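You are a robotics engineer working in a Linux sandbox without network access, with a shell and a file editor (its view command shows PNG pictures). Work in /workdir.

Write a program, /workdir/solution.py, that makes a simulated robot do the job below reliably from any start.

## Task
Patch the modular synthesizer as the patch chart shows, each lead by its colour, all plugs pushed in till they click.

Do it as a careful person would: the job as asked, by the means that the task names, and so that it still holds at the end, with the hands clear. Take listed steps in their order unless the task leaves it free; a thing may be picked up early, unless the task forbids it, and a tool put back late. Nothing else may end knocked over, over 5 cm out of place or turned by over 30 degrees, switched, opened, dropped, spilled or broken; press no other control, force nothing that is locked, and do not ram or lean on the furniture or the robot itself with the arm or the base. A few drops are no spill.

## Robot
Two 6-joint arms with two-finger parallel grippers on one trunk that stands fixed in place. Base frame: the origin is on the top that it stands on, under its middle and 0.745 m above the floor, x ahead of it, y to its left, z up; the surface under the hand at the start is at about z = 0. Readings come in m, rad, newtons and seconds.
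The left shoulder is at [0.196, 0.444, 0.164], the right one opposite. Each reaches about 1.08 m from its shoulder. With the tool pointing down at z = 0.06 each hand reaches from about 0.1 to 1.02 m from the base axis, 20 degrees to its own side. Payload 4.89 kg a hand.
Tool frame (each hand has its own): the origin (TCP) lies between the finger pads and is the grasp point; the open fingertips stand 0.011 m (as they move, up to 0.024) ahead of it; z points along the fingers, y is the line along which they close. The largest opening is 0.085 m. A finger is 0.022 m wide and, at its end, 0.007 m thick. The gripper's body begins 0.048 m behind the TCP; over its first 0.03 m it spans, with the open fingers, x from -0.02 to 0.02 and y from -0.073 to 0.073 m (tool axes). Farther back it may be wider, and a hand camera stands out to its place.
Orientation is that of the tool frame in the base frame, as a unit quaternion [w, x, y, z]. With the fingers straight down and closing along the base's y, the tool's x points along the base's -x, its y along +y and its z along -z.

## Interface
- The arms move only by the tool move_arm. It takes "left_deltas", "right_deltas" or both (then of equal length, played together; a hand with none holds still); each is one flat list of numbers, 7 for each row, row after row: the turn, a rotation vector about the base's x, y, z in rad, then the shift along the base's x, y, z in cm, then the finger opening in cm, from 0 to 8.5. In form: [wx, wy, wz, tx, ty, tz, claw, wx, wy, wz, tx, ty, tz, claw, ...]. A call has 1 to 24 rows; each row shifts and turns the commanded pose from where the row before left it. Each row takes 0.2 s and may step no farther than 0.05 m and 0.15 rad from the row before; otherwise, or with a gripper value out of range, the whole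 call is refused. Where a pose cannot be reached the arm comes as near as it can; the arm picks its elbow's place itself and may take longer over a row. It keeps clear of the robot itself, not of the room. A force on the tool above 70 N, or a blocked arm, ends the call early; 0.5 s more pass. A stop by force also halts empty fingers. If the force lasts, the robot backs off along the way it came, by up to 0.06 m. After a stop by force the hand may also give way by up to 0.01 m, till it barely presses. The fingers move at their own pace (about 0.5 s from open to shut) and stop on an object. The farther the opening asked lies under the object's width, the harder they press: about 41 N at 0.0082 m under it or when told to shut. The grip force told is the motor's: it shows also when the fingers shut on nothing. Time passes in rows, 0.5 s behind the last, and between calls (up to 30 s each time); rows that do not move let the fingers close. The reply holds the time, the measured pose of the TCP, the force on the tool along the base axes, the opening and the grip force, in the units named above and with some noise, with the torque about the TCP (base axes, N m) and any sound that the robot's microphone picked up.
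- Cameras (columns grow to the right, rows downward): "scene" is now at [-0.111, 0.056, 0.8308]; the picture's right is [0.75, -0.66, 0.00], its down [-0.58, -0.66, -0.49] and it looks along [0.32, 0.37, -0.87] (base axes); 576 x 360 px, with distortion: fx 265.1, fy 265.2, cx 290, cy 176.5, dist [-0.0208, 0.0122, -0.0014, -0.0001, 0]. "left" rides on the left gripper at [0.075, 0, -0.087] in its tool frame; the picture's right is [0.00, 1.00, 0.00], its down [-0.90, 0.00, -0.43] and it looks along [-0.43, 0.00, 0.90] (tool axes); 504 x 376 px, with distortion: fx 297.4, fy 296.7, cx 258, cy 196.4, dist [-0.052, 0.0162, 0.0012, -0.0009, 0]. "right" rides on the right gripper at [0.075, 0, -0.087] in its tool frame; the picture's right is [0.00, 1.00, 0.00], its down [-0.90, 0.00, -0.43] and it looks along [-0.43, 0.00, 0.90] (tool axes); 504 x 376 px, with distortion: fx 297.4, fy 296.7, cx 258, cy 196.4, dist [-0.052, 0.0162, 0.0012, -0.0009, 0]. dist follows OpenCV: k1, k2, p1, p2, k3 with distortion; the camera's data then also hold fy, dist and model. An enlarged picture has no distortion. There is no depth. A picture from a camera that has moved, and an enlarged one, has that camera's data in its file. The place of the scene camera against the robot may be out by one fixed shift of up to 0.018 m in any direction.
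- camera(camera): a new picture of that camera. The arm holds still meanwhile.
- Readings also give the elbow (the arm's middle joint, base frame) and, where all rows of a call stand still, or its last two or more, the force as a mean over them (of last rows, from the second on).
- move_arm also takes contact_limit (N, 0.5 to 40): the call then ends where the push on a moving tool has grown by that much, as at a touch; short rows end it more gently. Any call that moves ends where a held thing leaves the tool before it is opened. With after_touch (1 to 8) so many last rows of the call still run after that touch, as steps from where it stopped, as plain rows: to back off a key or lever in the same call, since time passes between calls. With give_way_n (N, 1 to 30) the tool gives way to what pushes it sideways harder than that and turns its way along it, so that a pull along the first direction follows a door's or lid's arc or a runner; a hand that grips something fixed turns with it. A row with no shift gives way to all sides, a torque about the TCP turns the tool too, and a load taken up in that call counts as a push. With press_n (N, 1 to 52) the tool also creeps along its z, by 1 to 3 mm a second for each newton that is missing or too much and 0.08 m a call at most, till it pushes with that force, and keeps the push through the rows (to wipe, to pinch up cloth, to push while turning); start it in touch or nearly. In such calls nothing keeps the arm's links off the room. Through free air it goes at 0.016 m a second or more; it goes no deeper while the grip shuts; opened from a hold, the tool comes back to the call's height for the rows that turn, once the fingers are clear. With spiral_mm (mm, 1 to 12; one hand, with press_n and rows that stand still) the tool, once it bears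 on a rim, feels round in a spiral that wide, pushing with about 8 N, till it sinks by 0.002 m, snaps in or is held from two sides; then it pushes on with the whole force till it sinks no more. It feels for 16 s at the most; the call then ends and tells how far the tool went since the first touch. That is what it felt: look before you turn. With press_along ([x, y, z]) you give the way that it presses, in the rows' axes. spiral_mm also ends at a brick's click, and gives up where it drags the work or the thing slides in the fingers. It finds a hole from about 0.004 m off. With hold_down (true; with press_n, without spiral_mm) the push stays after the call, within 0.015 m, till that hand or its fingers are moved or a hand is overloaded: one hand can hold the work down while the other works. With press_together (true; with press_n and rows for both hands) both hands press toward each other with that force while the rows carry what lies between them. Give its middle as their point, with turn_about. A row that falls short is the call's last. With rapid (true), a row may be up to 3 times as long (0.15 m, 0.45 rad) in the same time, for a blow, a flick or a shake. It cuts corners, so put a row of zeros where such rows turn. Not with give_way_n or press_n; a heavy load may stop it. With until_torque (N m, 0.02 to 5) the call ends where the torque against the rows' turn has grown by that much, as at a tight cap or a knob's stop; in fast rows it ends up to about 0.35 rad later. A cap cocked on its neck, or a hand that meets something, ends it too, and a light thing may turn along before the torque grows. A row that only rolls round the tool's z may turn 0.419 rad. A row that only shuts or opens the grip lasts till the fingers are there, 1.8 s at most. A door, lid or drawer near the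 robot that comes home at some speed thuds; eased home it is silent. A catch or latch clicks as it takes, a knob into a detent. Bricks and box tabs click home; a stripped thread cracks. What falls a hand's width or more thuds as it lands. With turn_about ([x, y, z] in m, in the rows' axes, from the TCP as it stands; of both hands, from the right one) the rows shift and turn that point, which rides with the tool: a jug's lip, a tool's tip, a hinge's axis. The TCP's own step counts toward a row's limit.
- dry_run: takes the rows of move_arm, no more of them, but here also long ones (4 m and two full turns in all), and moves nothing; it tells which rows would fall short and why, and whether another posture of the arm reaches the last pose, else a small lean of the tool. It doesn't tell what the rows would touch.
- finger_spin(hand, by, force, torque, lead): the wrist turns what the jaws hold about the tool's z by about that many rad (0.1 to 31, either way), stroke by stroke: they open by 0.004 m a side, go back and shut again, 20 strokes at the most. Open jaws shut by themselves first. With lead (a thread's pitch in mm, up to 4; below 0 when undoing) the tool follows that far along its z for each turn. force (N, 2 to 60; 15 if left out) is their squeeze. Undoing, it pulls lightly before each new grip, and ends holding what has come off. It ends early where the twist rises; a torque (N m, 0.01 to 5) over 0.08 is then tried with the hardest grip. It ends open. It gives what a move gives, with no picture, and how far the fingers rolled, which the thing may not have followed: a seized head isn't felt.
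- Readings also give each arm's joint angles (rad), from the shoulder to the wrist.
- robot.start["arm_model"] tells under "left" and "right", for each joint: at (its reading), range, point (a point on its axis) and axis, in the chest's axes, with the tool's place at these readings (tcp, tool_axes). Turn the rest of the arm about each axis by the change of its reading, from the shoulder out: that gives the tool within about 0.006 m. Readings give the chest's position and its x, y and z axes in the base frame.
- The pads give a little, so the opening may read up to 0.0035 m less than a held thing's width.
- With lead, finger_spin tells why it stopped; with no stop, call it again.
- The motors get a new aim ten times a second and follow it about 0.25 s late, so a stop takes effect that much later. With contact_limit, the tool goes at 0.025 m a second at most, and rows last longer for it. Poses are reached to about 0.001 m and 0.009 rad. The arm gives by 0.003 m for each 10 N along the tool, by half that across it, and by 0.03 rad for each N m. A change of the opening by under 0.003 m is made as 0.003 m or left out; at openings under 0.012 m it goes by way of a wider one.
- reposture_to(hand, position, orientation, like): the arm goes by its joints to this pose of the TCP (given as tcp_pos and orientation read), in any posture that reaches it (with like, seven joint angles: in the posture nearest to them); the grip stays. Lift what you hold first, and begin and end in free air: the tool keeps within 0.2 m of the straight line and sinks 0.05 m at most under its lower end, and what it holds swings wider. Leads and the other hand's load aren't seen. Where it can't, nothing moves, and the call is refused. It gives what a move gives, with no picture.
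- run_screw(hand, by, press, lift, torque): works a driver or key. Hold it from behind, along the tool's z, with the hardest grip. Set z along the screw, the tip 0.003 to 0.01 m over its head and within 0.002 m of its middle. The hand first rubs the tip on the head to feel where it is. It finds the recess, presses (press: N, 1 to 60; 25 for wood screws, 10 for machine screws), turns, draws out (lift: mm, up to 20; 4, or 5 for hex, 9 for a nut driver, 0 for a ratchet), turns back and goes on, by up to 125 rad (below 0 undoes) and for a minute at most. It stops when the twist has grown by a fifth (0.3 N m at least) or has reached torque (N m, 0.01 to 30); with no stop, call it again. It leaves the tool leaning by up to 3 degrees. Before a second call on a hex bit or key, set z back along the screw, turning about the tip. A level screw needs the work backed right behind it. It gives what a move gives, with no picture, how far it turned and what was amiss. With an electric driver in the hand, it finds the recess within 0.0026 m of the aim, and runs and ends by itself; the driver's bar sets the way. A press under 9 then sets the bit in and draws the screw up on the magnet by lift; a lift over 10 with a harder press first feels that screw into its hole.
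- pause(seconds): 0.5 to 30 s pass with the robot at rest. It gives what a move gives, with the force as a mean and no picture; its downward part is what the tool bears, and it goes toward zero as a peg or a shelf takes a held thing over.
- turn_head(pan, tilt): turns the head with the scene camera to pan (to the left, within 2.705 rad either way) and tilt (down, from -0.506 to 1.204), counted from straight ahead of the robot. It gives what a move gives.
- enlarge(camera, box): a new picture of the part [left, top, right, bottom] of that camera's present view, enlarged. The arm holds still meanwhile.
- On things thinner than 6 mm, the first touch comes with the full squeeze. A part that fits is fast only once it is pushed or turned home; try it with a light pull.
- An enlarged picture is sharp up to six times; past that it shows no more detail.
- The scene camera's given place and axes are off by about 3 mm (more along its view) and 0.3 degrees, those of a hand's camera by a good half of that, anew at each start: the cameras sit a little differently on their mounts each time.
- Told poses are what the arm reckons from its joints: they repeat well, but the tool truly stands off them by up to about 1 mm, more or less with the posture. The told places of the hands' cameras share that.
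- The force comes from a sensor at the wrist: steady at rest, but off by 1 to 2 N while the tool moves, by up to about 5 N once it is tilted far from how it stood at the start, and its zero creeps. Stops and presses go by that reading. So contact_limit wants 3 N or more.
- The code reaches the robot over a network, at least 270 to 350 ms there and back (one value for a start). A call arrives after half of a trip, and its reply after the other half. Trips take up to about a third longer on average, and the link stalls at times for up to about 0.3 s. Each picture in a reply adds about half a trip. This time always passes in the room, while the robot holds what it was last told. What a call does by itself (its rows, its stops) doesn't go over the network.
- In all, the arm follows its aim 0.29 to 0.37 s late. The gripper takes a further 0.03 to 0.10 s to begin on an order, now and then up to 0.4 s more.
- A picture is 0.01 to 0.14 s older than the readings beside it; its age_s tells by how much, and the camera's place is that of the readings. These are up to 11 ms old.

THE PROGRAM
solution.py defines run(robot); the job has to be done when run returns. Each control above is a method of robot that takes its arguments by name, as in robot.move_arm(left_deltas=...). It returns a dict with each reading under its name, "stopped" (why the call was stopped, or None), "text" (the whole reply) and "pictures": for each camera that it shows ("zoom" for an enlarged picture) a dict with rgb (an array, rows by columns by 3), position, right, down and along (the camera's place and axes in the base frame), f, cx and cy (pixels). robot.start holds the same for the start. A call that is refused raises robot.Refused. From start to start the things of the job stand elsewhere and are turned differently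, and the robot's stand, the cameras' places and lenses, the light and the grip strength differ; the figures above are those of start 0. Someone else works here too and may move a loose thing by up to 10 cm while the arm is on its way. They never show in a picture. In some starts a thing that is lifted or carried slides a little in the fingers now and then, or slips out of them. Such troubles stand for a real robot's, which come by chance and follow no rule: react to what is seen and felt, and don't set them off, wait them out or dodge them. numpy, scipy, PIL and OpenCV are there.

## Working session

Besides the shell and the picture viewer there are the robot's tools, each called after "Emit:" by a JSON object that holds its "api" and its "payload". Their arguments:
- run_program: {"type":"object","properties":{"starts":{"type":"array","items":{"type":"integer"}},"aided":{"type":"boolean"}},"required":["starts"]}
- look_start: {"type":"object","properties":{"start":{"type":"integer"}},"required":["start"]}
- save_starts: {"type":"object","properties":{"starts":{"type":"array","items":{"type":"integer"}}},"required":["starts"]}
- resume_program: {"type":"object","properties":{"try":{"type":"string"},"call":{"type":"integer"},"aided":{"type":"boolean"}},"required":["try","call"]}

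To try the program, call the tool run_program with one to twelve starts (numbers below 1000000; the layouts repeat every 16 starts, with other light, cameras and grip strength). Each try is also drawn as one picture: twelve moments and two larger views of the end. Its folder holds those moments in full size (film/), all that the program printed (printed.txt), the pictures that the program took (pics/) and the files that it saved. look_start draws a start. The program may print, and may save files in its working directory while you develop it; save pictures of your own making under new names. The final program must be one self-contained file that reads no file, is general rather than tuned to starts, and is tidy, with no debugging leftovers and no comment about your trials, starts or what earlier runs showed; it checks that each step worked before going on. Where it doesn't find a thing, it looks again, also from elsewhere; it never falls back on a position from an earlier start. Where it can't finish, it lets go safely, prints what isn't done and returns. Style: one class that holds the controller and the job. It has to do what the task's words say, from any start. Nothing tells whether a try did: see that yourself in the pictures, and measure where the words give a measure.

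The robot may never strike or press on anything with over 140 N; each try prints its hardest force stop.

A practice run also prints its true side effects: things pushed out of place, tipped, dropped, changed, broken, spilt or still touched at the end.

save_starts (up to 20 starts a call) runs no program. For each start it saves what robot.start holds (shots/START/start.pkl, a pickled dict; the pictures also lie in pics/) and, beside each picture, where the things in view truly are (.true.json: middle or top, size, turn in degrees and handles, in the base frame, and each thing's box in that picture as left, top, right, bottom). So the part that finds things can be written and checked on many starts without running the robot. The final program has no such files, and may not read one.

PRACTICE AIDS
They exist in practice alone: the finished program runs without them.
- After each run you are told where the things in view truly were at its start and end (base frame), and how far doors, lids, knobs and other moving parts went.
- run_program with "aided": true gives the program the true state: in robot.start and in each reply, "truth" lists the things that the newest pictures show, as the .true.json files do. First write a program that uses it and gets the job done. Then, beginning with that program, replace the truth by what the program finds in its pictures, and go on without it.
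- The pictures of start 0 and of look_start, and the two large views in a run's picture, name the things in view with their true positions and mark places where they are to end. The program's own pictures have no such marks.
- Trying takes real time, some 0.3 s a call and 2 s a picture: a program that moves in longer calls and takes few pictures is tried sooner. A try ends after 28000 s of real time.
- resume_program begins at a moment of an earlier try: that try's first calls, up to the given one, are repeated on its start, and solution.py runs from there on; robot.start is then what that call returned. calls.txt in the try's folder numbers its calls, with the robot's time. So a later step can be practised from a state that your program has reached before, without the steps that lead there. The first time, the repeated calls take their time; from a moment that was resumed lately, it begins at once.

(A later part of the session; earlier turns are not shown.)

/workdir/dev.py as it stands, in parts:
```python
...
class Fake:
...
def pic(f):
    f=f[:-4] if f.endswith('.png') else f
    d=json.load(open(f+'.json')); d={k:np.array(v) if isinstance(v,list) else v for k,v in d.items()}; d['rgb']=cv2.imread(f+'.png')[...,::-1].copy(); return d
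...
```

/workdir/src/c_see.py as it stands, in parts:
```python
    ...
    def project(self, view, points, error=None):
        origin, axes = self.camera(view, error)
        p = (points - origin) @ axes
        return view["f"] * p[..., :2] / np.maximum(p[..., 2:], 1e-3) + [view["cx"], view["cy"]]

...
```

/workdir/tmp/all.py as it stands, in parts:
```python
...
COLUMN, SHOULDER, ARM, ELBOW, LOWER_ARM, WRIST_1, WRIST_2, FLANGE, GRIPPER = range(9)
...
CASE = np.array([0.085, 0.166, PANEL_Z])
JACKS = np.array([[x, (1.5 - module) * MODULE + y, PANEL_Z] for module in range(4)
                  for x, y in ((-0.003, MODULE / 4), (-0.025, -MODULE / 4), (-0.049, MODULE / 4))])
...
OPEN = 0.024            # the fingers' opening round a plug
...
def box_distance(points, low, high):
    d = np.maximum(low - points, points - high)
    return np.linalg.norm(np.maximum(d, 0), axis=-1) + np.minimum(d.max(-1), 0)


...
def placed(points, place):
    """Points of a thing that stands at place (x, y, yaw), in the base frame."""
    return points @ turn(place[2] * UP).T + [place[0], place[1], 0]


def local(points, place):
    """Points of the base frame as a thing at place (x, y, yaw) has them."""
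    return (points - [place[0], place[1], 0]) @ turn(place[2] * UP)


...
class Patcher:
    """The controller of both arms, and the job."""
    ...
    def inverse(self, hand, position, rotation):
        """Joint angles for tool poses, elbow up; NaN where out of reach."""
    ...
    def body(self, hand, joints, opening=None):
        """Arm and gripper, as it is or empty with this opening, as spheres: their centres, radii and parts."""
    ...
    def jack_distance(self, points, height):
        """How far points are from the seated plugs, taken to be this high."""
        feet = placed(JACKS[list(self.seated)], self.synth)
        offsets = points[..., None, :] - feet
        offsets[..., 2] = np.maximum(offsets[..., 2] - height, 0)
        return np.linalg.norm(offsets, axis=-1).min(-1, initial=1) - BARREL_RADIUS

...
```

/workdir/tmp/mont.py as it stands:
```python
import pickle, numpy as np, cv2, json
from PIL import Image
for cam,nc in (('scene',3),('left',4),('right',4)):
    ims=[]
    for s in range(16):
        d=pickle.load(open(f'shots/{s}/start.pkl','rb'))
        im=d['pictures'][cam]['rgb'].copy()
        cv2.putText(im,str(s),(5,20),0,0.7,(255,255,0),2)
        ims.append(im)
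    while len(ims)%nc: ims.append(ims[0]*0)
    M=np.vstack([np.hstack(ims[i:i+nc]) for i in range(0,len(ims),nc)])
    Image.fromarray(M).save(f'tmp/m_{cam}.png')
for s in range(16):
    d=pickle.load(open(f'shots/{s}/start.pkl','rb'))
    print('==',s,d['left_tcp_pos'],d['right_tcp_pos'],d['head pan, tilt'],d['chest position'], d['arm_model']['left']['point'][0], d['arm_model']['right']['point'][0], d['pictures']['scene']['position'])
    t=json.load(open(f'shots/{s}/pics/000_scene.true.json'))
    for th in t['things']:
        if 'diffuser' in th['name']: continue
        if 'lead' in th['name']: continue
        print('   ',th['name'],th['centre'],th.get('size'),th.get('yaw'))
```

```bash
cd /workdir && cat src/e_job.py src/z_dev.py dev.py
```

```text
    # ------------------------------------------------------------------ finding things

    def overviews(self, middle, sight):
        """Yields wide views of a place and of its surroundings."""
        for dx, dy in ((0, 0), (0, 0.12), (0, -0.12), (0.1, 0), (-0.08, 0), (0.08, 0.2), (0.08, -0.2)):
            try:
                self.aim(middle + [dx, dy, 0], 0.44, sight, turns=(0, -0.3, 0.3))
            except NoWay:
                continue
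            yield self.look()

    def find_chart(self):
        """Finds the chart and reads the leads from it."""
        for view in self.overviews(np.array([0.49, 0.46, 0.11]), 0.4 * X - UP):
            self.set_white(view)
            score, place = self.match_modules(view, on_chart=True)
            if score < 0.7:
                continue
            leads = self.read_chart(self.look(placed(self.drawn(np.array([[-0.06, 0.01]])), place)[0], 0.42), place)
            self.note("chart", score, place, leads)
            if leads:
                self.chart, self.leads = place, leads
                return
        raise Trouble("the patch chart cannot be read")

    def find_synth(self, calibrate=False):
        """Finds the synthesizer from above, then measures its jacks from close by."""
        for view in self.overviews(np.array([0.3, 0.45, PANEL_Z]), 0.15 * X - UP):
            score, place = self.match_modules(view, on_chart=False)
            self.note("synth", score, place)
            if score < 0.7:
                continue
            self.synth, views = place, []
            for y, turns in ((0.08, [0]), (-0.08, [0]), (0.08, [-1.5, -1.2, -0.9]), (-0.08, [1.5, 1.2, 0.9]))[:2 + 2 * calibrate]:
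                target = placed(np.array([-0.025, y, PANEL_Z]), place)
                try:
                    self.aim(target, 0.28, turns=turns)
                except NoWay:
                    continue
                views.append(self.look(target, 0.2))
            place = self.fit_panel(views, place, 0.007, calibrate)
            if place is not None:
                self.synth = place
                return
        raise Trouble("the synthesizer is not to be found")

    def measure_plug(self, colour, front, axis):
        """Looks at a spotted plug from two sides; returns its front and axis, or None if it is no plug."""
        middle, views = front - BARREL / 2 * axis, []
        across = 0.3 * unit(np.cross(UP, axis))
        across *= np.sign(dot(across, middle - self.pose("left")[0]) + 1e-9)
        for sight in (across - UP, -across - UP):
            self.aim(middle, 0.23, sight)
            views.append(self.look(middle, 0.15))
        for _, front, axis in self.spot_plugs(views, colour):
            turns = 0.12 * frame(axis, UP).T * [[1], [1], [0.01]]
            score, front, axis = self.fit_plug(views, colour, front, axis, 0.003 * np.eye(3), turns)
            self.note("measured", score, front, axis, self.true_plug(colour, front, axis))
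            if score > 0.7:
                return front, axis
        return None

    def loose_plugs(self, colour, places):
        """Yields the loose plugs of a colour that are found at these places, as front and axis."""
        for place in places:
            try:
                self.aim(place, 0.4)
            except NoWay:
                continue
            spotted = [plug for plug in self.spot_plugs([self.look()], colour) if plug[0] > 0.6]
            spotted.sort(key=lambda plug: np.linalg.norm(plug[1] - place) - plug[0])
            self.note("spotted", [(round(float(s), 2), f.round(3).tolist()) for s, f, _ in spotted])
            for _, front, axis in spotted[:3]:
                try:
                    plug = self.measure_plug(colour, front, axis)
                except NoWay:
                    continue
                if plug:
                    yield plug

    # ------------------------------------------------------------------ handling plugs

    def holds(self, hand, width):
        return abs(self.state[hand + "_finger_gap"] - width) < 0.0017

    def pick(self, colour, front, axis):
        """Takes a loose plug by its barrel, as squarely and as nearly from above as there is room for."""
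        angle, roll, overlap = grid(np.radians([90, 82, 74, 66, 58, 50, 98]),
                                    np.radians([0, 5, -5, 10, -10, 20, -20, 45, -45, 90, -90, 135, -135, 180]),
                                    (0.008, 0.006, 0.0046, 0.0035, 0.0025, 0.0015, 0.0005, -0.001))
        bite = overlap + 0.006 * np.abs(np.cos(angle))
        hold = hold_for(angle, 0.013, overlap)
        sides = turn(roll[:, None] * axis) @ frame(axis, UP)[:, 0]
        positions, rotations = gripping(front, axis, sides, hold)
        above = positions - 0.05 * rotations[..., 2]
        costs = np.abs(angle - np.pi / 2) + np.arccos(-rotations[:, 2, 2].clip(-1, 1)) + 300 * np.maximum(0.006 - bite, 0)
        costs[(self.leeway("left", self.inverse("left", positions, rotations), OPEN) < 0) | (bite < 0.0018)
              | (self.leeway("left", self.inverse("left", above, rotations), OPEN) < 0)] = np.inf
        k = self.travel_to_best("left", above, rotations, costs)
        hold = hold[0][k], hold[1][k]
        view = self.look(front - BARREL / 2 * axis, 0.1)
        score, seen, pointing = self.fit_plug([view], colour, front, axis, np.diag([0.002, 0.002, 0.0002]),
                                              np.diag([0.01, 0.01, 0.05]))
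        self.note("pick", np.degrees([angle[k], roll[k]]), overlap[k], score, (seen - front) * 1000)
        if score < 0.6:
            raise Trouble(f"the {colour} plug is no longer where it was")
        position, rotation = gripping(np.r_[seen[:2], front[2]], pointing, sides[k], hold)
        self.line("left", position - 0.01 * rotation[:, 2], rotation, step=0.02, contact_limit=8)
        self.line("left", position, rotation, step=0.003, contact_limit=8)
        short = dot(position - self.pose("left")[0], rotation[:, 2])
        self.grip("left", 0)
        self.tell("gripped")
        if short > 0.003 or not self.holds("left", 2 * BARREL_RADIUS):
            raise Trouble(f"the fingers missed the {colour} plug")
        self.hold = hold
        self.shift("left", -0.03 * rotation[:, 2], step=0.015)

    def vise_poses(self, near):
        """Poses of a plug at which the right hand can hold it while the left one swings round: the best first."""
        x, y, z, azimuth, elevation = grid(np.arange(0.24, 0.47, 0.02), np.arange(0.02, 0.66, 0.03), np.arange(0.18, 0.31, 0.03),
                                           np.radians([-135, -120, -105, -90, -80, -70]), (0, 0.15, 0.35))
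        fronts, axes = np.column_stack([x, y, z]), heading(azimuth, elevation)
        costs = np.linalg.norm(fronts - near, axis=1) + 0.03 * np.abs(azimuth + np.pi / 2) + 0.05 * np.abs(elevation - 0.15)
        if self.tether is not None:
            costs[np.linalg.norm(fronts - TAIL * axes - self.tether, axis=1) > SLACK] = np.inf
        halfway, last = hold_for(*HALFWAY_GRIP), hold_for(*PLUG_GRIP)
        checks = [(self.hold, 0), (last, 0), (halfway, 0), (self.hold, 0.06), (last, 0.06)]
        found = []
        for batch in np.array_split(np.argsort(costs)[:np.isfinite(costs).sum()], 100):
            for hold, back in checks:
                left = self.inverse("left", *gripping(fronts[batch], axes[batch], UP, hold))
                right = self.inverse("right", *self.vise_pose(fronts[batch], axes[batch], back))
                batch = batch[np.minimum(self.leeway("left", left, OPEN, right), self.leeway("right", right, OPEN, left)) > 0.008]
            found += batch.tolist()
            if len(found) > 20:
                break
        return fronts[found], axes[found]

    @staticmethod
    def vise_pose(front, axis, back=0.0):
        """The right hand's pose that has a plug's pin between its fingertips, or this far before them."""
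        return front + (FINGERTIP + 0.004 + back) * axis, frame(-axis, np.cross(UP, axis))

    def swing(self, front, axis, side, start, end):
        """Swings the open left hand round a plug from one grip to another, each as angle, place and overlap."""
        grips = np.linspace(start, end, int(abs(end[0] - start[0]) / 0.1) + 2)[1:]
        if self.follow("left", *gripping(front, axis, side, hold_for(*grips.T)))["stopped"]:
            raise Trouble("the left hand met something")

    def regrip(self, colour, near):
        """Changes the left hand's grip to the one for plugging in, while the right hand holds the pin."""
        fronts, axes = self.vise_poses(near)
        k = self.travel_to_best("left", *gripping(fronts, axes, UP, self.hold), np.arange(len(fronts)))
        self.note("vise", fronts[k], axes[k])
        self.travel("right", *self.vise_pose(fronts[k], axes[k], 0.06))
        self.check_hold(colour)
        position, rotation = self.pose("left")
        front, axis = position + rotation @ self.hold[0], rotation @ self.hold[1]
        self.reach("right", *self.vise_pose(front, axis, 0.02), step=0.02)
        self.reach("right", *self.vise_pose(front, axis), step=0.005, contact_limit=6)
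        self.grip("right", 0)
        self.tell("vise", "right")
        if not self.holds("right", 0.0035):
            raise Trouble(f"the right hand missed the {colour} plug's pin")
        place = self.hold[0][0] / self.hold[1][0]
        first = np.array([np.arctan2(self.hold[1][0], self.hold[1][2]), place, FINGERTIP - (self.hold[0] - place * self.hold[1])[2]])
        self.hold = None
        self.grip("left", OPEN)
        views = []
        for start, end in ((first, HALFWAY_GRIP), (HALFWAY_GRIP, PLUG_GRIP)):
            self.swing(front, axis, UP, start, end)
            views.append(self.look(front - 0.014 * axis, 0.08))
        turns = frame(axis, UP).T * [[0.1], [0.02], [0.001]]
        score, seen, pointing = self.fit_plug(views, colour, front, axis, 0.002 * np.eye(3), turns)
        self.note("in vise", score, (seen - front) @ frame(axis, UP) * 1000, np.degrees(np.cross(axis, pointing) @ frame(axis, UP)), self.true_plug(colour, seen, pointing))
        if score < 0.6 or not self.holds("right", 0.0035):
            raise Trouble(f"the {colour} plug is not in the right hand as it should be")
        self.line("left", *gripping(seen, pointing, UP, hold_for(*PLUG_GRIP)))
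        self.grip("left", 0)
        self.tell("regripped")
        if not self.holds("left", 2 * BARREL_RADIUS):
            raise Trouble(f"the fingers missed the {colour} plug")
        position, rotation = self.pose("left")
        self.hold = (seen - position) @ rotation * [1, 0, 1], unit(pointing @ rotation * [1, 0, 1])
        self.grip("right", OPEN)
        self.shift("right", 0.06 * axis)
        self.check_hold(colour)
        self.rest("right")

    def insert(self, colour, jack, partner):
        """Stands the held plug in a jack, pushes it home till it clicks, and lets go."""
        foot = placed(JACKS[jack], self.synth)
        sides = heading(np.radians(np.arange(-180, 180, 6)))
        positions, rotations = gripping(foot, -UP, sides, self.hold)
        room = np.min([self.leeway("left", self.inverse("left", positions + by, rotations), OPEN)
                       for by in (0, 0.06 * UP, -0.08 * rotations[..., 2])], 0)
        hand = positions[:, None] + self.gripper_spheres(OPEN)[:, :3] @ np.swapaxes(rotations, 1, 2)
        crowding = np.maximum(0.02 - self.jack_distance(hand, TAIL + 0.02), 0).mean(1)
        outward = unit((foot - self.shoulder["left"]) * [1, 1, 0])
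        away = unit(JACKS[jack] - JACKS[partner]) @ turn(self.synth[2] * UP).T
        costs = 300 * crowding - sides @ (outward + (0.5 if self.tether is not None else -0.3) * away)
        costs[room < 0.002] = np.inf
        side = sides[self.travel_to_best("left", positions + 0.06 * UP, rotations, costs)]
        self.note("side", np.degrees(np.arctan2(side[1], side[0])), "outward", np.degrees(np.arctan2(outward[1], outward[0])))
        place = self.fit_panel([self.look(foot, 0.2)], self.synth, 0.004)
        if place is None:
            raise Trouble("the synthesizer is no longer where it was")
        foot = placed(JACKS[jack], place)
        self.line("left", *gripping(foot + (PIN + 0.006) * UP, -UP, side, self.hold), step=0.015)
        self.check_hold(colour)
        self.line("left", *gripping(foot + (PIN + 0.004) * UP, -UP, side, self.hold))
        self.note("hover", foot, self.true_plug(colour, foot + (PIN + 0.004) * UP, -UP))

        def height():
            position, rotation = self.pose("left")
            return (position + rotation @ self.hold[0] - foot)[2]

        self.shift("left", -0.012 * UP, step=0.001, contact_limit=7)
        self.tell(f"entered {height():.4f}")
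        def press(force, **options):
            position, rotation = self.pose("left")
            reply = self.follow("left", [position] * 7, [rotation] * 7, press_n=force, press_along=[0, 0, -1], **options)
            self.tell(f"pressed {force} {options} {height():.4f}")
            return "snap" in reply["text"]

        clicked = False
        for _ in range(2):
            if height() > PIN - 0.003:
                clicked = press(12, spiral_mm=4)
        if height() > PIN - 0.003:
            raise Trouble(f"the {colour} plug does not find its jack")
        if not (clicked or any(press(force) for force in (16, 26, 36, 46, 52))):
            raise Trouble(f"the {colour} plug did not click")
        self.seated[jack], self.hold = colour, None
        self.grip("left", OPEN)
        self.shift("left", -0.08 * self.pose("left")[1][:, 2], step=0.015)
        self.tell("left it")
        self.shift("left", 0.08 * UP)

    def plug_in(self, colour, jack, partner):
        """Fetches a loose plug of a lead and puts it in a jack; partner is the lead's other jack."""
        tied = partner in self.seated
        self.tether = placed(JACKS[partner], self.synth) + TAIL * UP if tied else None
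        end = np.sign(JACKS[[jack, partner], 1].sum())
        spots = [(x, y * end, 0) for x, y in ((0, 0.27), (-0.12, 0.29), (0.12, 0.29), (0, 0.08), (0, -0.08))]
        for front, axis in self.loose_plugs(colour, placed(np.array(spots), self.synth)):
            try:
                self.pick(colour, front, axis)
                break
            except NoWay:
                continue
        else:
            raise Trouble(f"no {colour} plug is found within reach")
        near = self.tether + 0.1 * UP if tied else placed(np.array([0.02, 0.27 * end, 0.25]), self.synth)
        self.regrip(colour, near)
        self.insert(colour, jack, partner)
        self.call("camera", camera="left")

    def work(self):
        for hand in HANDS:
            self.claw[hand] = OPEN
            self.shift(hand, max(0.36 - self.pose(hand)[0][2], 0) * UP)
        self.rest("right")
        self.find_chart()
        self.find_synth(calibrate=True)
        for colour, jacks in self.leads:
            outer, inner = sorted(jacks, key=lambda jack: -abs(JACKS[jack, 1]))
            for jack, partner in ((outer, inner), (inner, outer)):
                self.note("=====", colour, jack); self.save()
                self.plug_in(colour, jack, partner)
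        self.rest("left")

    def note(self, *a):
        print(f"[{self.state['time']:.0f}]", *[np.round(x, 4) if isinstance(x, (np.ndarray, float)) else x for x in a], file=LOG, flush=True)

    def truth(self, name):
        return [t for t in self.state.get("truth", []) if t["name"] == name]

    def true_plug(self, colour, front, axis):
        T = self.truth(colour + " jack plug")
        if not T: return None
        e = [np.array(t["centre"]) - (front - 0.011 * axis) for t in T]; k = np.argmin(np.linalg.norm(e, axis=1))
        return "true-est", (e[k] * 1000).round(1).tolist(), "tilt", T[k]["tilt"], round(float(np.degrees(np.arccos(-axis[2]))))

    def true_hold(self, colour):
        T = self.truth(colour + " jack plug")
        if not T: return None
        p, R = self.pose("left"); m = self.hold[0] - 0.011 * self.hold[1]
        e = [(np.array(t["centre"]) - p) @ R - m for t in T]; k = np.argmin(np.linalg.norm(e, axis=1))
        return "true-est(tool)", (e[k] * 1000).round(1).tolist(), "tilt", T[k]["tilt"], round(float(np.degrees(np.arccos(-(R @ self.hold[1])[2]))))

    def keep(self, view, colour):
        self.kept = getattr(self, "kept", 0) + 1
        pickle.dump((colour, {k: v for k, v in view.items() if k not in COLOURS}, self.pose("left"), self.hold, self.eye_error, self.white, self.true_hold(colour)), open(f"held{self.kept:02d}.pkl", "wb"))

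    def save(self):
        n = self.robot.n
        self.note("call", n)
        pickle.dump({k: getattr(self, k) for k in ("synth", "chart", "eye_error", "white", "leads", "seated", "claw", "hold", "tether")}, open(f"state{n}.pkl", "wb"))

    def snap(self, cam, target=None, half=100):
        if target is None:
            return self.call("camera", camera=cam)
        p = self.robot.start["pictures"][cam] if cam == "scene" else None
        if p is None:
            pos, R = self.pose(cam); o = pos + R @ self.eye; A = R @ self.eye_axes; p = dict(self.robot.start["pictures"][cam], position=o, right=A[:, 0], down=A[:, 1], along=A[:, 2])
        u = self.project(p, np.array(target), np.zeros(6)); H, W = p["rgb"].shape[:2]
        h = np.array([half, half * H / W]); u = np.clip(u, h, [W, H] - h)
        return self.call("enlarge", camera=cam, box=np.r_[u - h, u + h].tolist())

    def tell(self, tag, hand="left"):
        s = self.state
        self.note(tag, self.pose(hand)[0], "F", s[hand + "_contact_force"], "T", s[hand + "_ft_torque"], "gap", s[hand + "_finger_gap"], s[hand + "_gripper_force"], [l[:170] for l in s["text"].split("\n") if not l.startswith(("left", "right", "chest", "head", "time"))])

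np.set_printoptions(precision=4, suppress=True, linewidth=200)
import pickle, sys
LOG = open('log.txt', 'w') if 'robot_link' in sys.argv[0] or __name__ == '<run_path>' else sys.stdout
def resumed(robot, n):
    full = pickle.load(open(f'/workdir/shots/{n % 16}/start.pkl', 'rb'))
    class Shim:
        Refused = robot.Refused
        start = full
        def __getattr__(s, k): return getattr(robot, k)
    c = Patcher(Shim()); c.state.update(robot.start)
    for h in HANDS: c.claw[h] = 0.0 if c.state[h + '_gripper_force'] > 10 else min(0.085, c.state[h + '_finger_gap'])
    return c

class Counted:
    def __init__(s, robot): s.r = robot; s.n = 0; s.start = robot.start; s.Refused = robot.Refused
    def __getattr__(s, k):
        def f(**a):
            s.n += 1
            r = getattr(s.r, k)(**a)
            if k == "move_arm":
                extra = [l[:150] for l in r["text"].split("\n") if not l.startswith(("left", "right", "chest", "head", "time", "stops so far")) and "force on the tool changed" not in l]
                if extra and "press_n" not in a: print(f"   call {s.n} t={r['time']}", list(a), extra, file=LOG, flush=True)
            return r
        return f
import pickle, json, glob, os, sys, numpy as np, cv2
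src=''.join(open(f).read() for f in sorted(glob.glob('/workdir/src/*.py')))
exec(compile(src,'/workdir/tmp/all.py','exec')); open('/workdir/tmp/all.py','w').write(src)
class Fake:
    Refused=RuntimeError
    def __init__(s,n): s.start=pickle.load(open(f'/workdir/shots/{n%16}/start.pkl','rb'))
def pic(f):
    f=f[:-4] if f.endswith('.png') else f
    d=json.load(open(f+'.json')); d={k:np.array(v) if isinstance(v,list) else v for k,v in d.items()}; d['rgb']=cv2.imread(f+'.png')[...,::-1].copy(); return d
def plot(curves,w=600,h=150,top=0.0065):
    im=np.full((h,w,3),255,np.uint8)
    for k in range(7): cv2.line(im,(0,int(h-k*0.001/top*h)),(w,int(h-k*0.001/top*h)),(220,220,220))
    for cur,col in zip(curves,((0,0,255),(255,0,0))):
        cv2.polylines(im,[np.column_stack([np.linspace(0,w,len(cur)),h-2-np.array(cur)/top*h]).astype(np.int32)],False,col)
    return im
```

```bash
cd /workdir && ls runs/016_start1 | head -40; ls runs/016_start1/film; awk '/===== blue/{f=1} f' runs/016_start1/log.txt | cut -c1-230 | head -50
```

```text
calls.txt
film
film.png
held01.pkl
held02.pkl
held03.pkl
held04.pkl
held05.pkl
held06.pkl
held07.pkl
held08.pkl
held09.pkl
held10.pkl
held11.pkl
held12.pkl
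held13.pkl
held14.pkl
log.txt
pics
printed.txt
solution.py
state122.pkl
state172.pkl
state220.pkl
state23.pkl
state73.pkl
00_0s.png
01_29s.png
02_46s.png
03_72s.png
04_96s.png
05_124s.png
06_150s.png
07_188s.png
08_233s.png
09_294s.png
10_350s.png
11_420s.png
[358] ===== blue 9
[358] call 220
[361] spotted [(0.77, [0.297, 0.172, 0.006]), (0.71, [0.243, 0.171, 0.006])]
[368] measured 1.0 [0.2473 0.1682 0.0063] [ 0.0667 -0.9976 -0.0164] ('true-est', [-0.5, -0.2, -0.5], 'tilt', 90, 89)
[372] pick [90.  0.] 0.0046 0.9985 [-0.0424 -0.3187 -0.0517]
[378] gripped [0.2466 0.18   0.0265] F [-0.2, -0.3, 0.6] T [0.04, -0.08, 0.01] gap 0.012 31.8 []
[382] vise [0.3  0.14 0.24] [ 0.     -0.9888  0.1494]
[388] held -0.1 0.9164 ('true-est(tool)', [-0.1, 0.0, 0.8], 'tilt', 100, 99)
[393] vise [0.2979 0.1118 0.2422] F [-2.4, 2.5, -1.2] T [0.0, 0.0, -0.33] gap 0.0036 27.2 []
[400] in vise 1.0 [-0.3261  0.6664 -0.6666] [1.5069 1.4584 0.    ] ('true-est', [-0.1, -0.5, -1.1], 'tilt', 103, 100)
[404] regripped [0.2959 0.1754 0.2385] F [0.7, -2.9, 0.5] T [0.18, 0.06, 0.01] gap 0.012 32.2 []
[407] held 0.2 0.8877 ('true-est(tool)', [-0.7, 0.4, 0.6], 'tilt', 103, 100)
[418] side -12.0 outward -25.6795
[418] panel [288.8937 406.7737 -28.792 ] 1 4 1.0887
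[418] TROUBLE the synthesizer is no longer where it was
```

```bash
cd /workdir && awk '/===== yellow/{f=1} f' runs/016_start1/log.txt | cut -c1-250 | head -60
```

```text
[191] ===== yellow 1
[191] call 122
[196] spotted [(1.0, [0.31, 0.729, 0.006]), (0.98, [0.355, 0.754, 0.006])]
[202] measured 1.0 [0.3107 0.728  0.0066] [-0.498   0.8671  0.0105] ('true-est', [-1.1, 0.5, -0.5], 'tilt', 90, 91)
[213] pick [90.  0.] 0.0046 1.0 [-0.4531  1.0917  0.0047]
[220] gripped [0.3165 0.718  0.0263] F [-0.8, 0.1, 0.6] T [-0.04, -0.12, 0.0] gap 0.012 32.0 []
[228] vise [0.4  0.59 0.27] [ 0.     -0.9394  0.3429]
[233] held -0.2 0.9162 ('true-est(tool)', [-0.3, 0.4, -0.2], 'tilt', 110, 110)
[239] vise [0.4008 0.5647 0.2795] F [-2.7, 1.4, -1.6] T [-0.02, -0.08, -0.34] gap 0.0036 26.9 []
[245] in vise 1.0 [ 1.7363 -0.0239  0.1556] [-0.0423 -0.3034  0.    ] ('true-est', [-0.4, -0.1, -0.6], 'tilt', 110, 110)
[248] regripped [0.4001 0.6261 0.2659] F [0.7, -3.0, 0.4] T [0.09, 0.04, -0.06] gap 0.012 31.4 []
[251] held 0.2 0.9609 ('true-est(tool)', [-0.6, 0.2, -0.1], 'tilt', 110, 110)
[263] side 42.0 outward 22.2233
[263] panel [287.7039 407.8987 -14.0512] 6 6 0.1186
[265] held -0.7 0.725 ('true-est(tool)', [-1.2, -0.4, 0.8], 'tilt', 1, 0)
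[267] hover [0.264  0.5035 0.055 ] ('true-est', [-0.0, -0.5, 0.0], 'tilt', 1, 0)
[270] entered 0.0101 [0.2691 0.508  0.0993] F [0.4, 0.4, 0.3] T [0.09, -0.04, 0.0] gap 0.012 31.7 ["stopped in row 11 (left hand): the force on the tool changed by as much as was asked; the commanded pose now lies on the row's line, as far along as t
[272] pressed 16 {} 0.0053 [0.2693 0.5079 0.0945] F [-1.0, -0.9, 15.5] T [-0.07, 0.04, 0.02] gap 0.012 31.5 []
[275] pressed 26 {} 0.0005 [0.2697 0.5082 0.0897] F [-1.3, -2.6, 23.7] T [-0.1, 0.19, 0.01] gap 0.012 31.7 ['heard: snap']
[279] left it [0.2937 0.5303 0.1546] F [-0.4, -0.5, -0.5] T [0.03, 0.0, -0.03] gap 0.0237 0.0 []
[280] ===== yellow 6
[280] call 172
[284] spotted [(0.85, [0.315, 0.696, 0.006])]
[290] measured 0.9998 [0.3165 0.698  0.0064] [0.8044 0.5941 0.0002] ('true-est', [0.3, -0.5, -0.4], 'tilt', 90, 90)
[294] pick [90.  0.] 0.0046 1.0 [ 0.1429 -0.1453  0.0738]
[300] gripped [0.3064 0.6906 0.0264] F [-0.6, 0.5, 0.2] T [-0.1, -0.09, 0.01] gap 0.0117 32.1 []
[307] vise [0.32 0.47 0.24] [ 0.3382 -0.9291  0.1494]
[313] held -0.6 0.8241 ('true-est(tool)', [-0.1, 0.0, 0.3], 'tilt', 99, 98)
[318] vise [0.33   0.4437 0.2445] F [-1.2, 1.6, -0.8] T [-0.06, 0.04, -0.12] gap 0.0036 26.8 []
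[324] in vise 1.0 [ 1.0862 -0.0298 -0.4373] [ 0.2785  0.1841 -0.    ] ('true-est', [0.2, 0.5, -0.3], 'tilt', 99, 99)
[328] regripped [0.3069 0.5029 0.242 ] F [1.1, -2.9, -0.2] T [0.09, -0.01, 0.11] gap 0.0117 31.7 []
[330] held 0.1 0.8622 ('true-est(tool)', [-0.3, 0.3, 0.2], 'tilt', 99, 99)
[343] side -30.0 outward -7.9134
[343] panel [287.7449 408.1546 -15.7691] 7 7 0.1021
[345] held -1.0 0.9634 ('true-est(tool)', [-0.7, 1.0, 1.0], 'tilt', 1, 0)
[346] hover [0.2844 0.3892 0.055 ] ('true-est', [-1.4, -0.2, 0.0], 'tilt', 0, 0)
[350] entered 0.0076 [0.2903 0.3856 0.097 ] F [2.3, -2.0, 3.6] T [-0.21, -0.13, 0.07] gap 0.0117 32.1 []
[352] pressed 16 {} 0.0005 [0.2907 0.3858 0.0898] F [-0.4, -2.5, 9.7] T [-0.12, 0.06, 0.05] gap 0.0117 31.8 ['heard: snap']
[356] left it [0.3198 0.3692 0.1589] F [-0.2, 0.1, 0.1] T [-0.07, 0.0, 0.01] gap 0.0244 0.1 []
[358] ===== blue 9
[358] call 220
[361] spotted [(0.77, [0.297, 0.172, 0.006]), (0.71, [0.243, 0.171, 0.006])]
[368] measured 1.0 [0.2473 0.1682 0.0063] [ 0.0667 -0.9976 -0.0164] ('true-est', [-0.5, -0.2, -0.5], 'tilt', 90, 89)
[372] pick [90.  0.] 0.0046 0.9985 [-0.0424 -0.3187 -0.0517]
[378] gripped [0.2466 0.18   0.0265] F [-0.2, -0.3, 0.6] T [0.04, -0.08, 0.01] gap 0.012 31.8 []
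[382] vise [0.3  0.14 0.24] [ 0.     -0.9888  0.1494]
[388] held -0.1 0.9164 ('true-est(tool)', [-0.1, 0.0, 0.8], 'tilt', 100, 99)
[393] vise [0.2979 0.1118 0.2422] F [-2.4, 2.5, -1.2] T [0.0, 0.0, -0.33] gap 0.0036 27.2 []
[400] in vise 1.0 [-0.3261  0.6664 -0.6666] [1.5069 1.4584 0.    ] ('true-est', [-0.1, -0.5, -1.1], 'tilt', 103, 100)
[404] regripped [0.2959 0.1754 0.2385] F [0.7, -2.9, 0.5] T [0.18, 0.06, 0.01] gap 0.012 32.2 []
[407] held 0.2 0.8877 ('true-est(tool)', [-0.7, 0.4, 0.6], 'tilt', 103, 100)
[418] side -12.0 outward -25.6795
[418] panel [288.8937 406.7737 -28.792 ] 1 4 1.0887
[418] TROUBLE the synthesizer is no longer where it was
```

```bash
cd /workdir && ls runs/016_start1/pics | grep png | tail -16; sed -n 215,262p runs/016_start1/calls.txt | cut -c1-150; cat mont.py
```

```text
236_zoom.png
242_zoom.png
247_zoom.png
249_zoom.png
257_left.png
260_zoom.png
263_zoom.png
267_zoom.png
270_zoom.png
280_zoom.png
286_zoom.png
288_zoom.png
293_zoom.png
299_zoom.png
300_zoom.png
301_right.png
215 349.7 s move_arm
216 352.1 s move_arm
217 353.8 s move_arm
218 356.0 s move_arm
219 357.6 s move_arm
220 358.0 s camera
221 358.7 s dry_run
222 361.0 s move_arm
223 361.4 s enlarge
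224 362.0 s dry_run
225 364.6 s move_arm
226 365.0 s enlarge
227 365.9 s dry_run
228 368.3 s move_arm
229 368.6 s enlarge
230 369.8 s dry_run
231 371.6 s move_arm
232 371.9 s enlarge
233 374.7 s move_arm
234 376.5 s move_arm
235 377.8 s move_arm
236 379.4 s move_arm
237 380.0 s dry_run
238 382.1 s move_arm
239 382.5 s dry_run
240 387.7 s move_arm
241 388.1 s enlarge
242 389.8 s move_arm
243 391.8 s move_arm
244 393.3 s move_arm
245 395.5 s move_arm
246 397.5 s move_arm
247 397.9 s enlarge
248 400.4 s move_arm
249 400.8 s enlarge
250 402.2 s move_arm
251 403.9 s move_arm
252 405.3 s move_arm
253 406.8 s move_arm
254 407.2 s enlarge
255 407.8 s dry_run
256 412.9 s move_arm
257 413.3 s dry_run
258 418.5 s move_arm
259 418.8 s enlarge
260 419.4 s enlarge
261 419.9 s camera
import sys, numpy as np, cv2, glob, os
# usage: mont.py out ncol scale files...
out,nc,sc=sys.argv[1],int(sys.argv[2]),float(sys.argv[3])
ims=[]
for f in sys.argv[4:]:
    im=cv2.imread(f); h,w=im.shape[:2]; k=min(504/w,376/h)*sc
    im=cv2.resize(im,None,fx=k,fy=k,interpolation=cv2.INTER_AREA if k<1 else cv2.INTER_CUBIC)
    c=np.zeros((int(376*sc)+1,int(504*sc)+1,3),np.uint8); c[:im.shape[0],:im.shape[1]]=im
    cv2.putText(c,os.path.basename(f)[:-4],(3,14),0,0.45,(0,0,0),3);cv2.putText(c,os.path.basename(f)[:-4],(3,14),0,0.45,(0,255,255),1); ims.append(c)
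while len(ims)%nc: ims.append(ims[0]*0)
cv2.imwrite(out,np.vstack([np.hstack(ims[i:i+nc]) for i in range(0,len(ims),nc)]))
```

View /workdir/runs/016_start1/film.png

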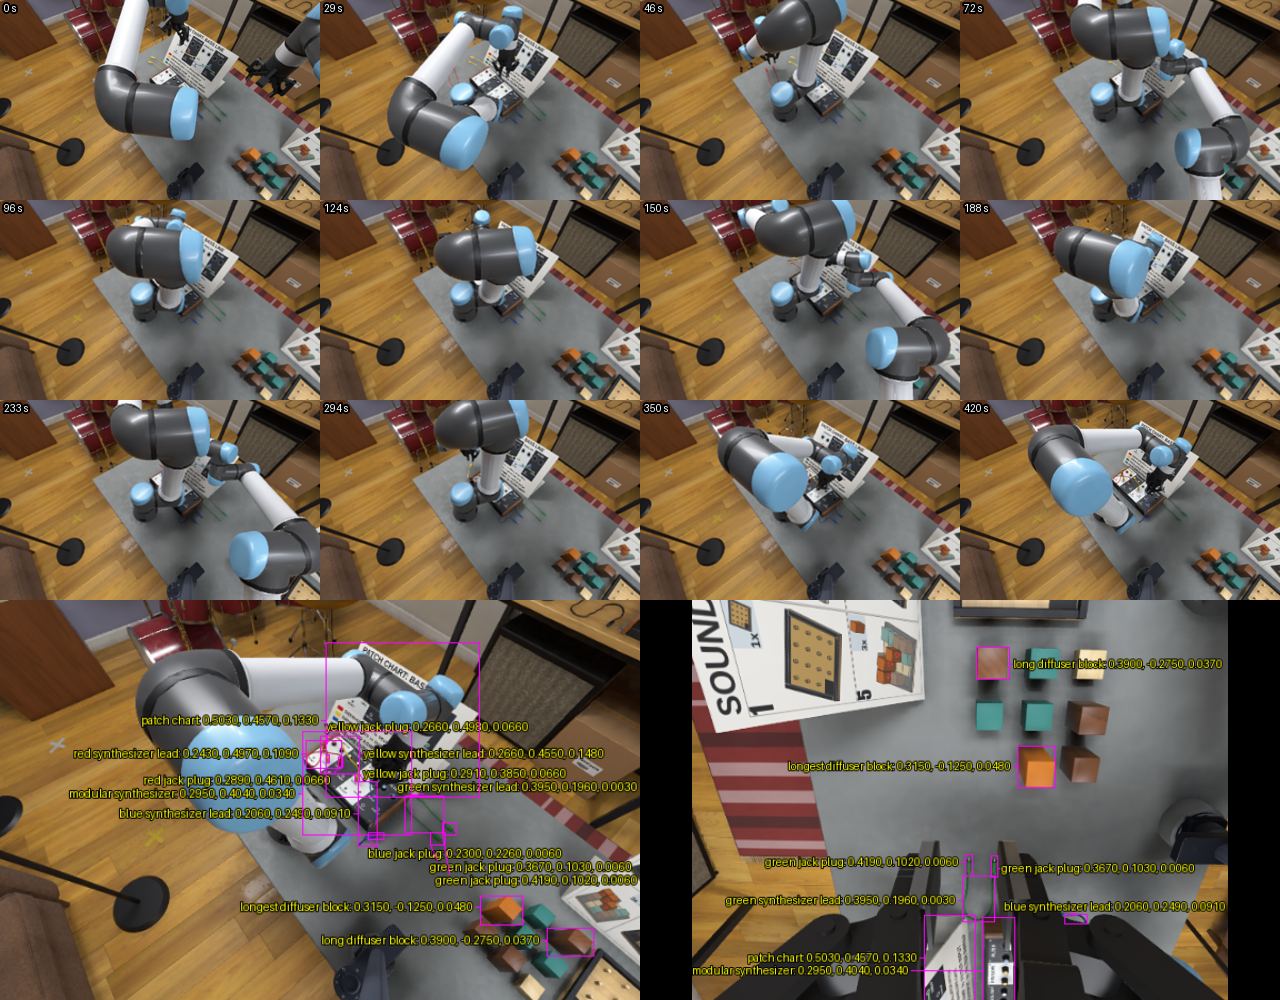

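```bash
cd /workdir && python3 mont.py tmp/m.png 3 0.85 runs/016_start1/pics/{257_left,260_zoom,263_zoom,267_zoom,270_zoom,280_zoom,293_zoom,299_zoom,300_zoom}.png
```

```text
(no output)
```

View /workdir/tmp/m.png

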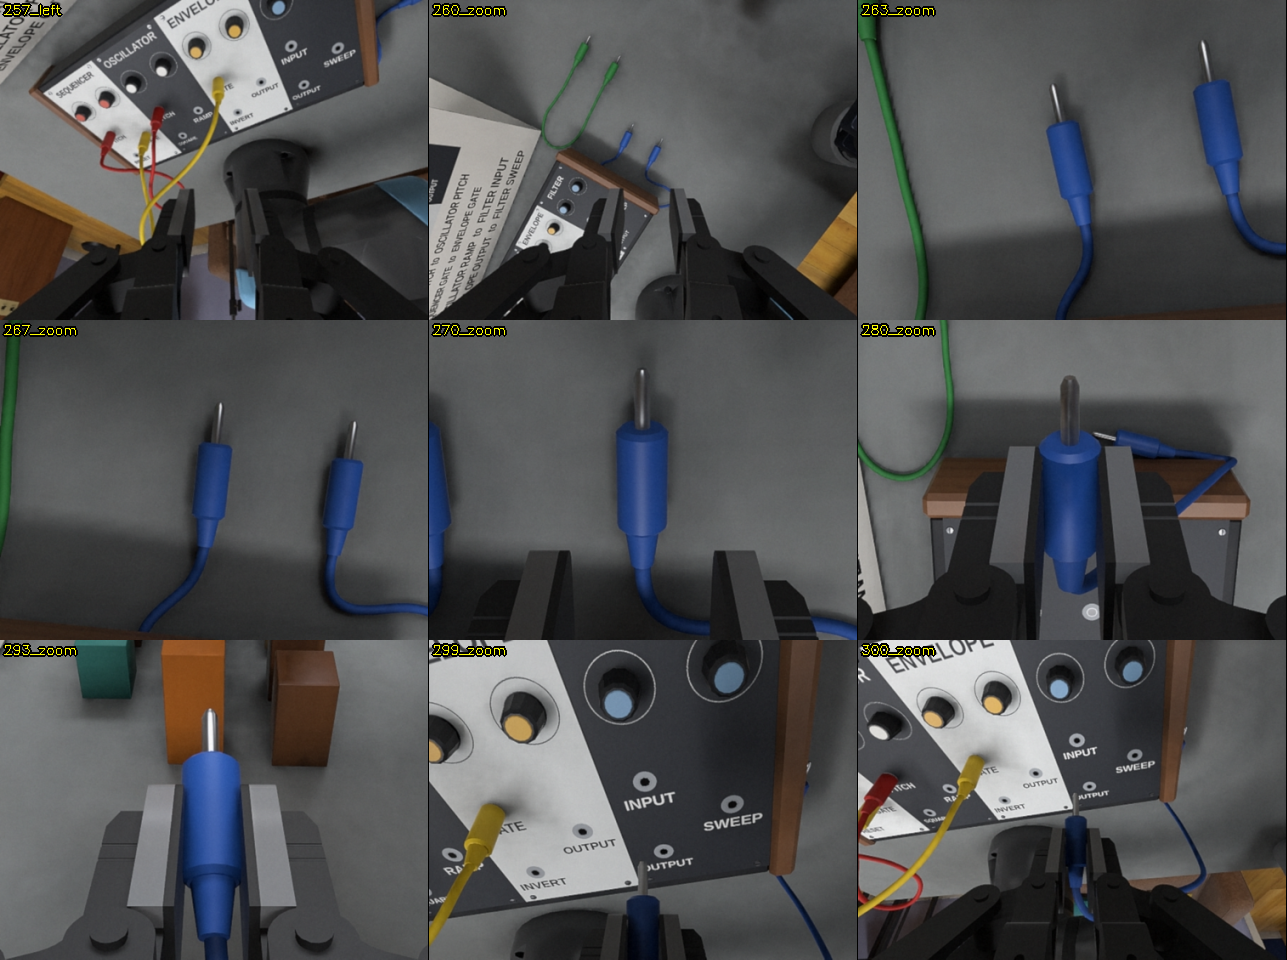

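```bash
cd /workdir && cat > tmp/t5.py <<'E'
exec(open('/workdir/dev.py').read())
c=Patcher(Fake(1)); c.__dict__.update(pickle.load(open('runs/016_start1/state220.pkl','rb')))
print(c.synth)
outs=[]
for n in ('260_zoom','263_zoom','280_zoom','299_zoom'):
    v=pic('runs/016_start1/pics/'+n); im=v['rgb'][...,::-1].copy()
    for pl,col in ((np.array([0.2877,0.4082,-0.0158]),(0,255,255)),(np.array([0.295,0.404,-0.0158+0.052]),(255,0,255))):
        box=np.array([[a*0.085,b*0.166,0.055] for a,b in ((1,1),(1,-1),(-1,-1),(-1,1))]); 
        P=np.vstack([np.linspace(box[i],box[(i+1)%4],30) for i in range(4)])
        for u in c.project(v,placed(np.vstack([P,JACKS]),pl)):
            if np.abs(u).max()<3000: cv2.circle(im,tuple(u.round().astype(int).tolist()),1,col,-1)
    f=f'tmp/o_{n}.png'; cv2.imwrite(f,im); outs.append(f)
os.system('python3 mont.py tmp/m.png 2 1.2 '+' '.join(outs))
E
python3 tmp/t5.py
```

```text
[ 0.2876  0.4078 -0.0147]
```

View /workdir/tmp/m.png

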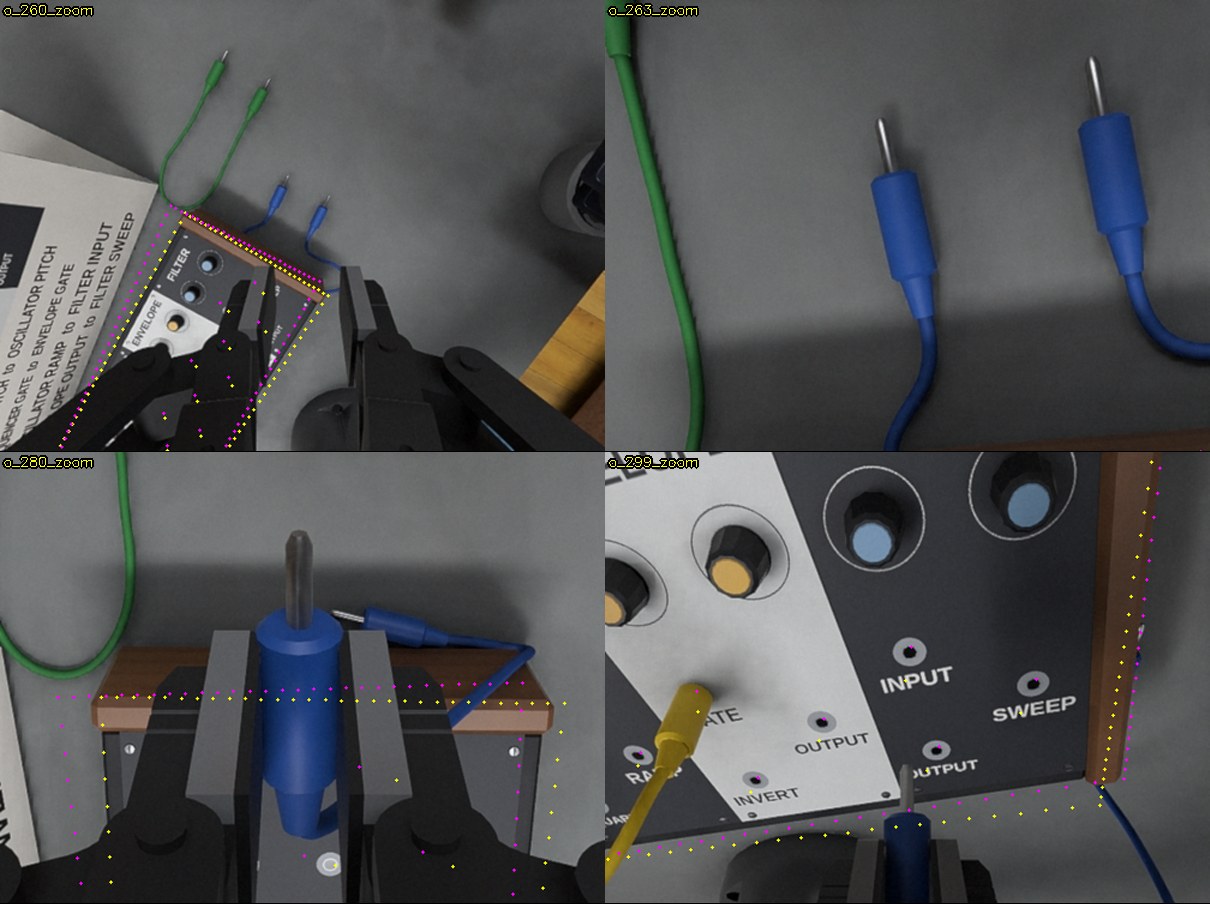

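```bash
cd /workdir && cat > tmp/t6.py <<'E'
exec(open('/workdir/dev.py').read())
c=Patcher(Fake(1)); c.__dict__.update(pickle.load(open('runs/016_start1/state220.pkl','rb')))
print(c.shoulder)
names='COLUMN SHOULDER ARM ELBOW LOWER W1 W2 FLANGE GRIPPER'.split()
def rep(tag,q):
    C,r,part=c.body('left',q,OPEN)
    d=c.jack_distance(C,0.036)-r; d2=c.jack_distance(C,0.066)-r; b=box_distance(local(C,c.synth),-CASE,CASE)-r
    print(tag,q.round(2),{names[k]:(round(d[part==k].min()*1000),round(d2[part==k].min()*1000),round(b[part==k].min()*1000)) for k in range(9) if d2[part==k].min()<0.06 or b[part==k].min()<0.05})
for n in ('257_left','260_zoom','263_zoom','267_zoom','270_zoom','280_zoom','286_zoom','288_zoom','293_zoom','299_zoom'):
    v=pic('runs/016_start1/pics/'+n)
    if n=='257_left' or 1:
        A=np.column_stack([v['right'],v['down'],v['along']]); R=A@c.eye_axes.T; p=v['position']-R@c.eye
    rep(n,c.inverse('left',p,R))
for s in np.arange(-2.6,0.6,0.2):
    q=np.array([s,0,1.5,1.5,1.5,0]); rep('sw',q)
E
python3 tmp/t6.py; python3 - <<'E'
import json
print(json.load(open('/workdir/runs/016_start1/pics/280_zoom.json')))
E
```

```text
{'left': array([0.0599, 0.42  , 0.1639]), 'right': array([ 0.0599, -0.42  ,  0.1639])}
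257_left [-0.09 -0.33  2.09  1.38  1.82  2.58] {}
260_zoom [ 0.27 -0.71  2.21  1.68  1.4   2.38] {}
263_zoom [-0.12 -0.94  2.72  1.99  1.27  1.28] {'GRIPPER': (121, 100, 43)}
267_zoom [ 0.01 -0.27  2.34  1.82  1.35  1.76] {'GRIPPER': (143, 122, 47)}
270_zoom [ 0.46 -0.3   2.56  2.25  1.59  2.1 ] {'GRIPPER': (165, 155, 50)}
280_zoom [ 0.35 -0.45  2.16  1.76  1.43  1.92] {}
286_zoom [-0.1  -0.66  2.34  1.61  0.94  1.44] {}
288_zoom [-0.55 -0.55  2.46  0.85  0.6   0.43] {}
293_zoom [-0.57 -0.57  2.48  0.83  0.6   0.41] {}
299_zoom [-0.01 -0.29  2.28  1.57  1.66  2.94] {'GRIPPER': (62, 51, 69)}
sw [-2.6  0.   1.5  1.5  1.5  0. ] {}
sw [-2.4  0.   1.5  1.5  1.5  0. ] {'SHOULDER': (60, 45, 55)}
sw [-2.2  0.   1.5  1.5  1.5  0. ] {'SHOULDER': (40, 22, 50)}
sw [-2.   0.   1.5  1.5  1.5  0. ] {'SHOULDER': (30, 10, 49)}
sw [-1.8  0.   1.5  1.5  1.5  0. ] {'SHOULDER': (34, 15, 49)}
sw [-1.6  0.   1.5  1.5  1.5  0. ] {'SHOULDER': (39, 21, 49)}
sw [-1.4  0.   1.5  1.5  1.5  0. ] {'SHOULDER': (34, 15, 49)}
sw [-1.2  0.   1.5  1.5  1.5  0. ] {'SHOULDER': (43, 26, 49)}
sw [-1.   0.   1.5  1.5  1.5  0. ] {'SHOULDER': (63, 49, 49)}
sw [-0.8  0.   1.5  1.5  1.5  0. ] {}
sw [-0.6  0.   1.5  1.5  1.5  0. ] {}
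sw [-0.4  0.   1.5  1.5  1.5  0. ] {}
sw [-0.2  0.   1.5  1.5  1.5  0. ] {}
sw [0.  0.  1.5 1.5 1.5 0. ] {}
sw [0.2 0.  1.5 1.5 1.5 0. ] {}
sw [0.4 0.  1.5 1.5 1.5 0. ] {}
{'position': [0.2989, 0.0945, 0.354], 'right': [-1.0, 0.0004, 0.0056], 'down': [0.002, 0.956, 0.2933], 'along': [-0.0052, 0.2933, -0.956], 'f': 743.3, 'cx': 251.9, 'cy': 86.6, 'age_s': 0.03}
```

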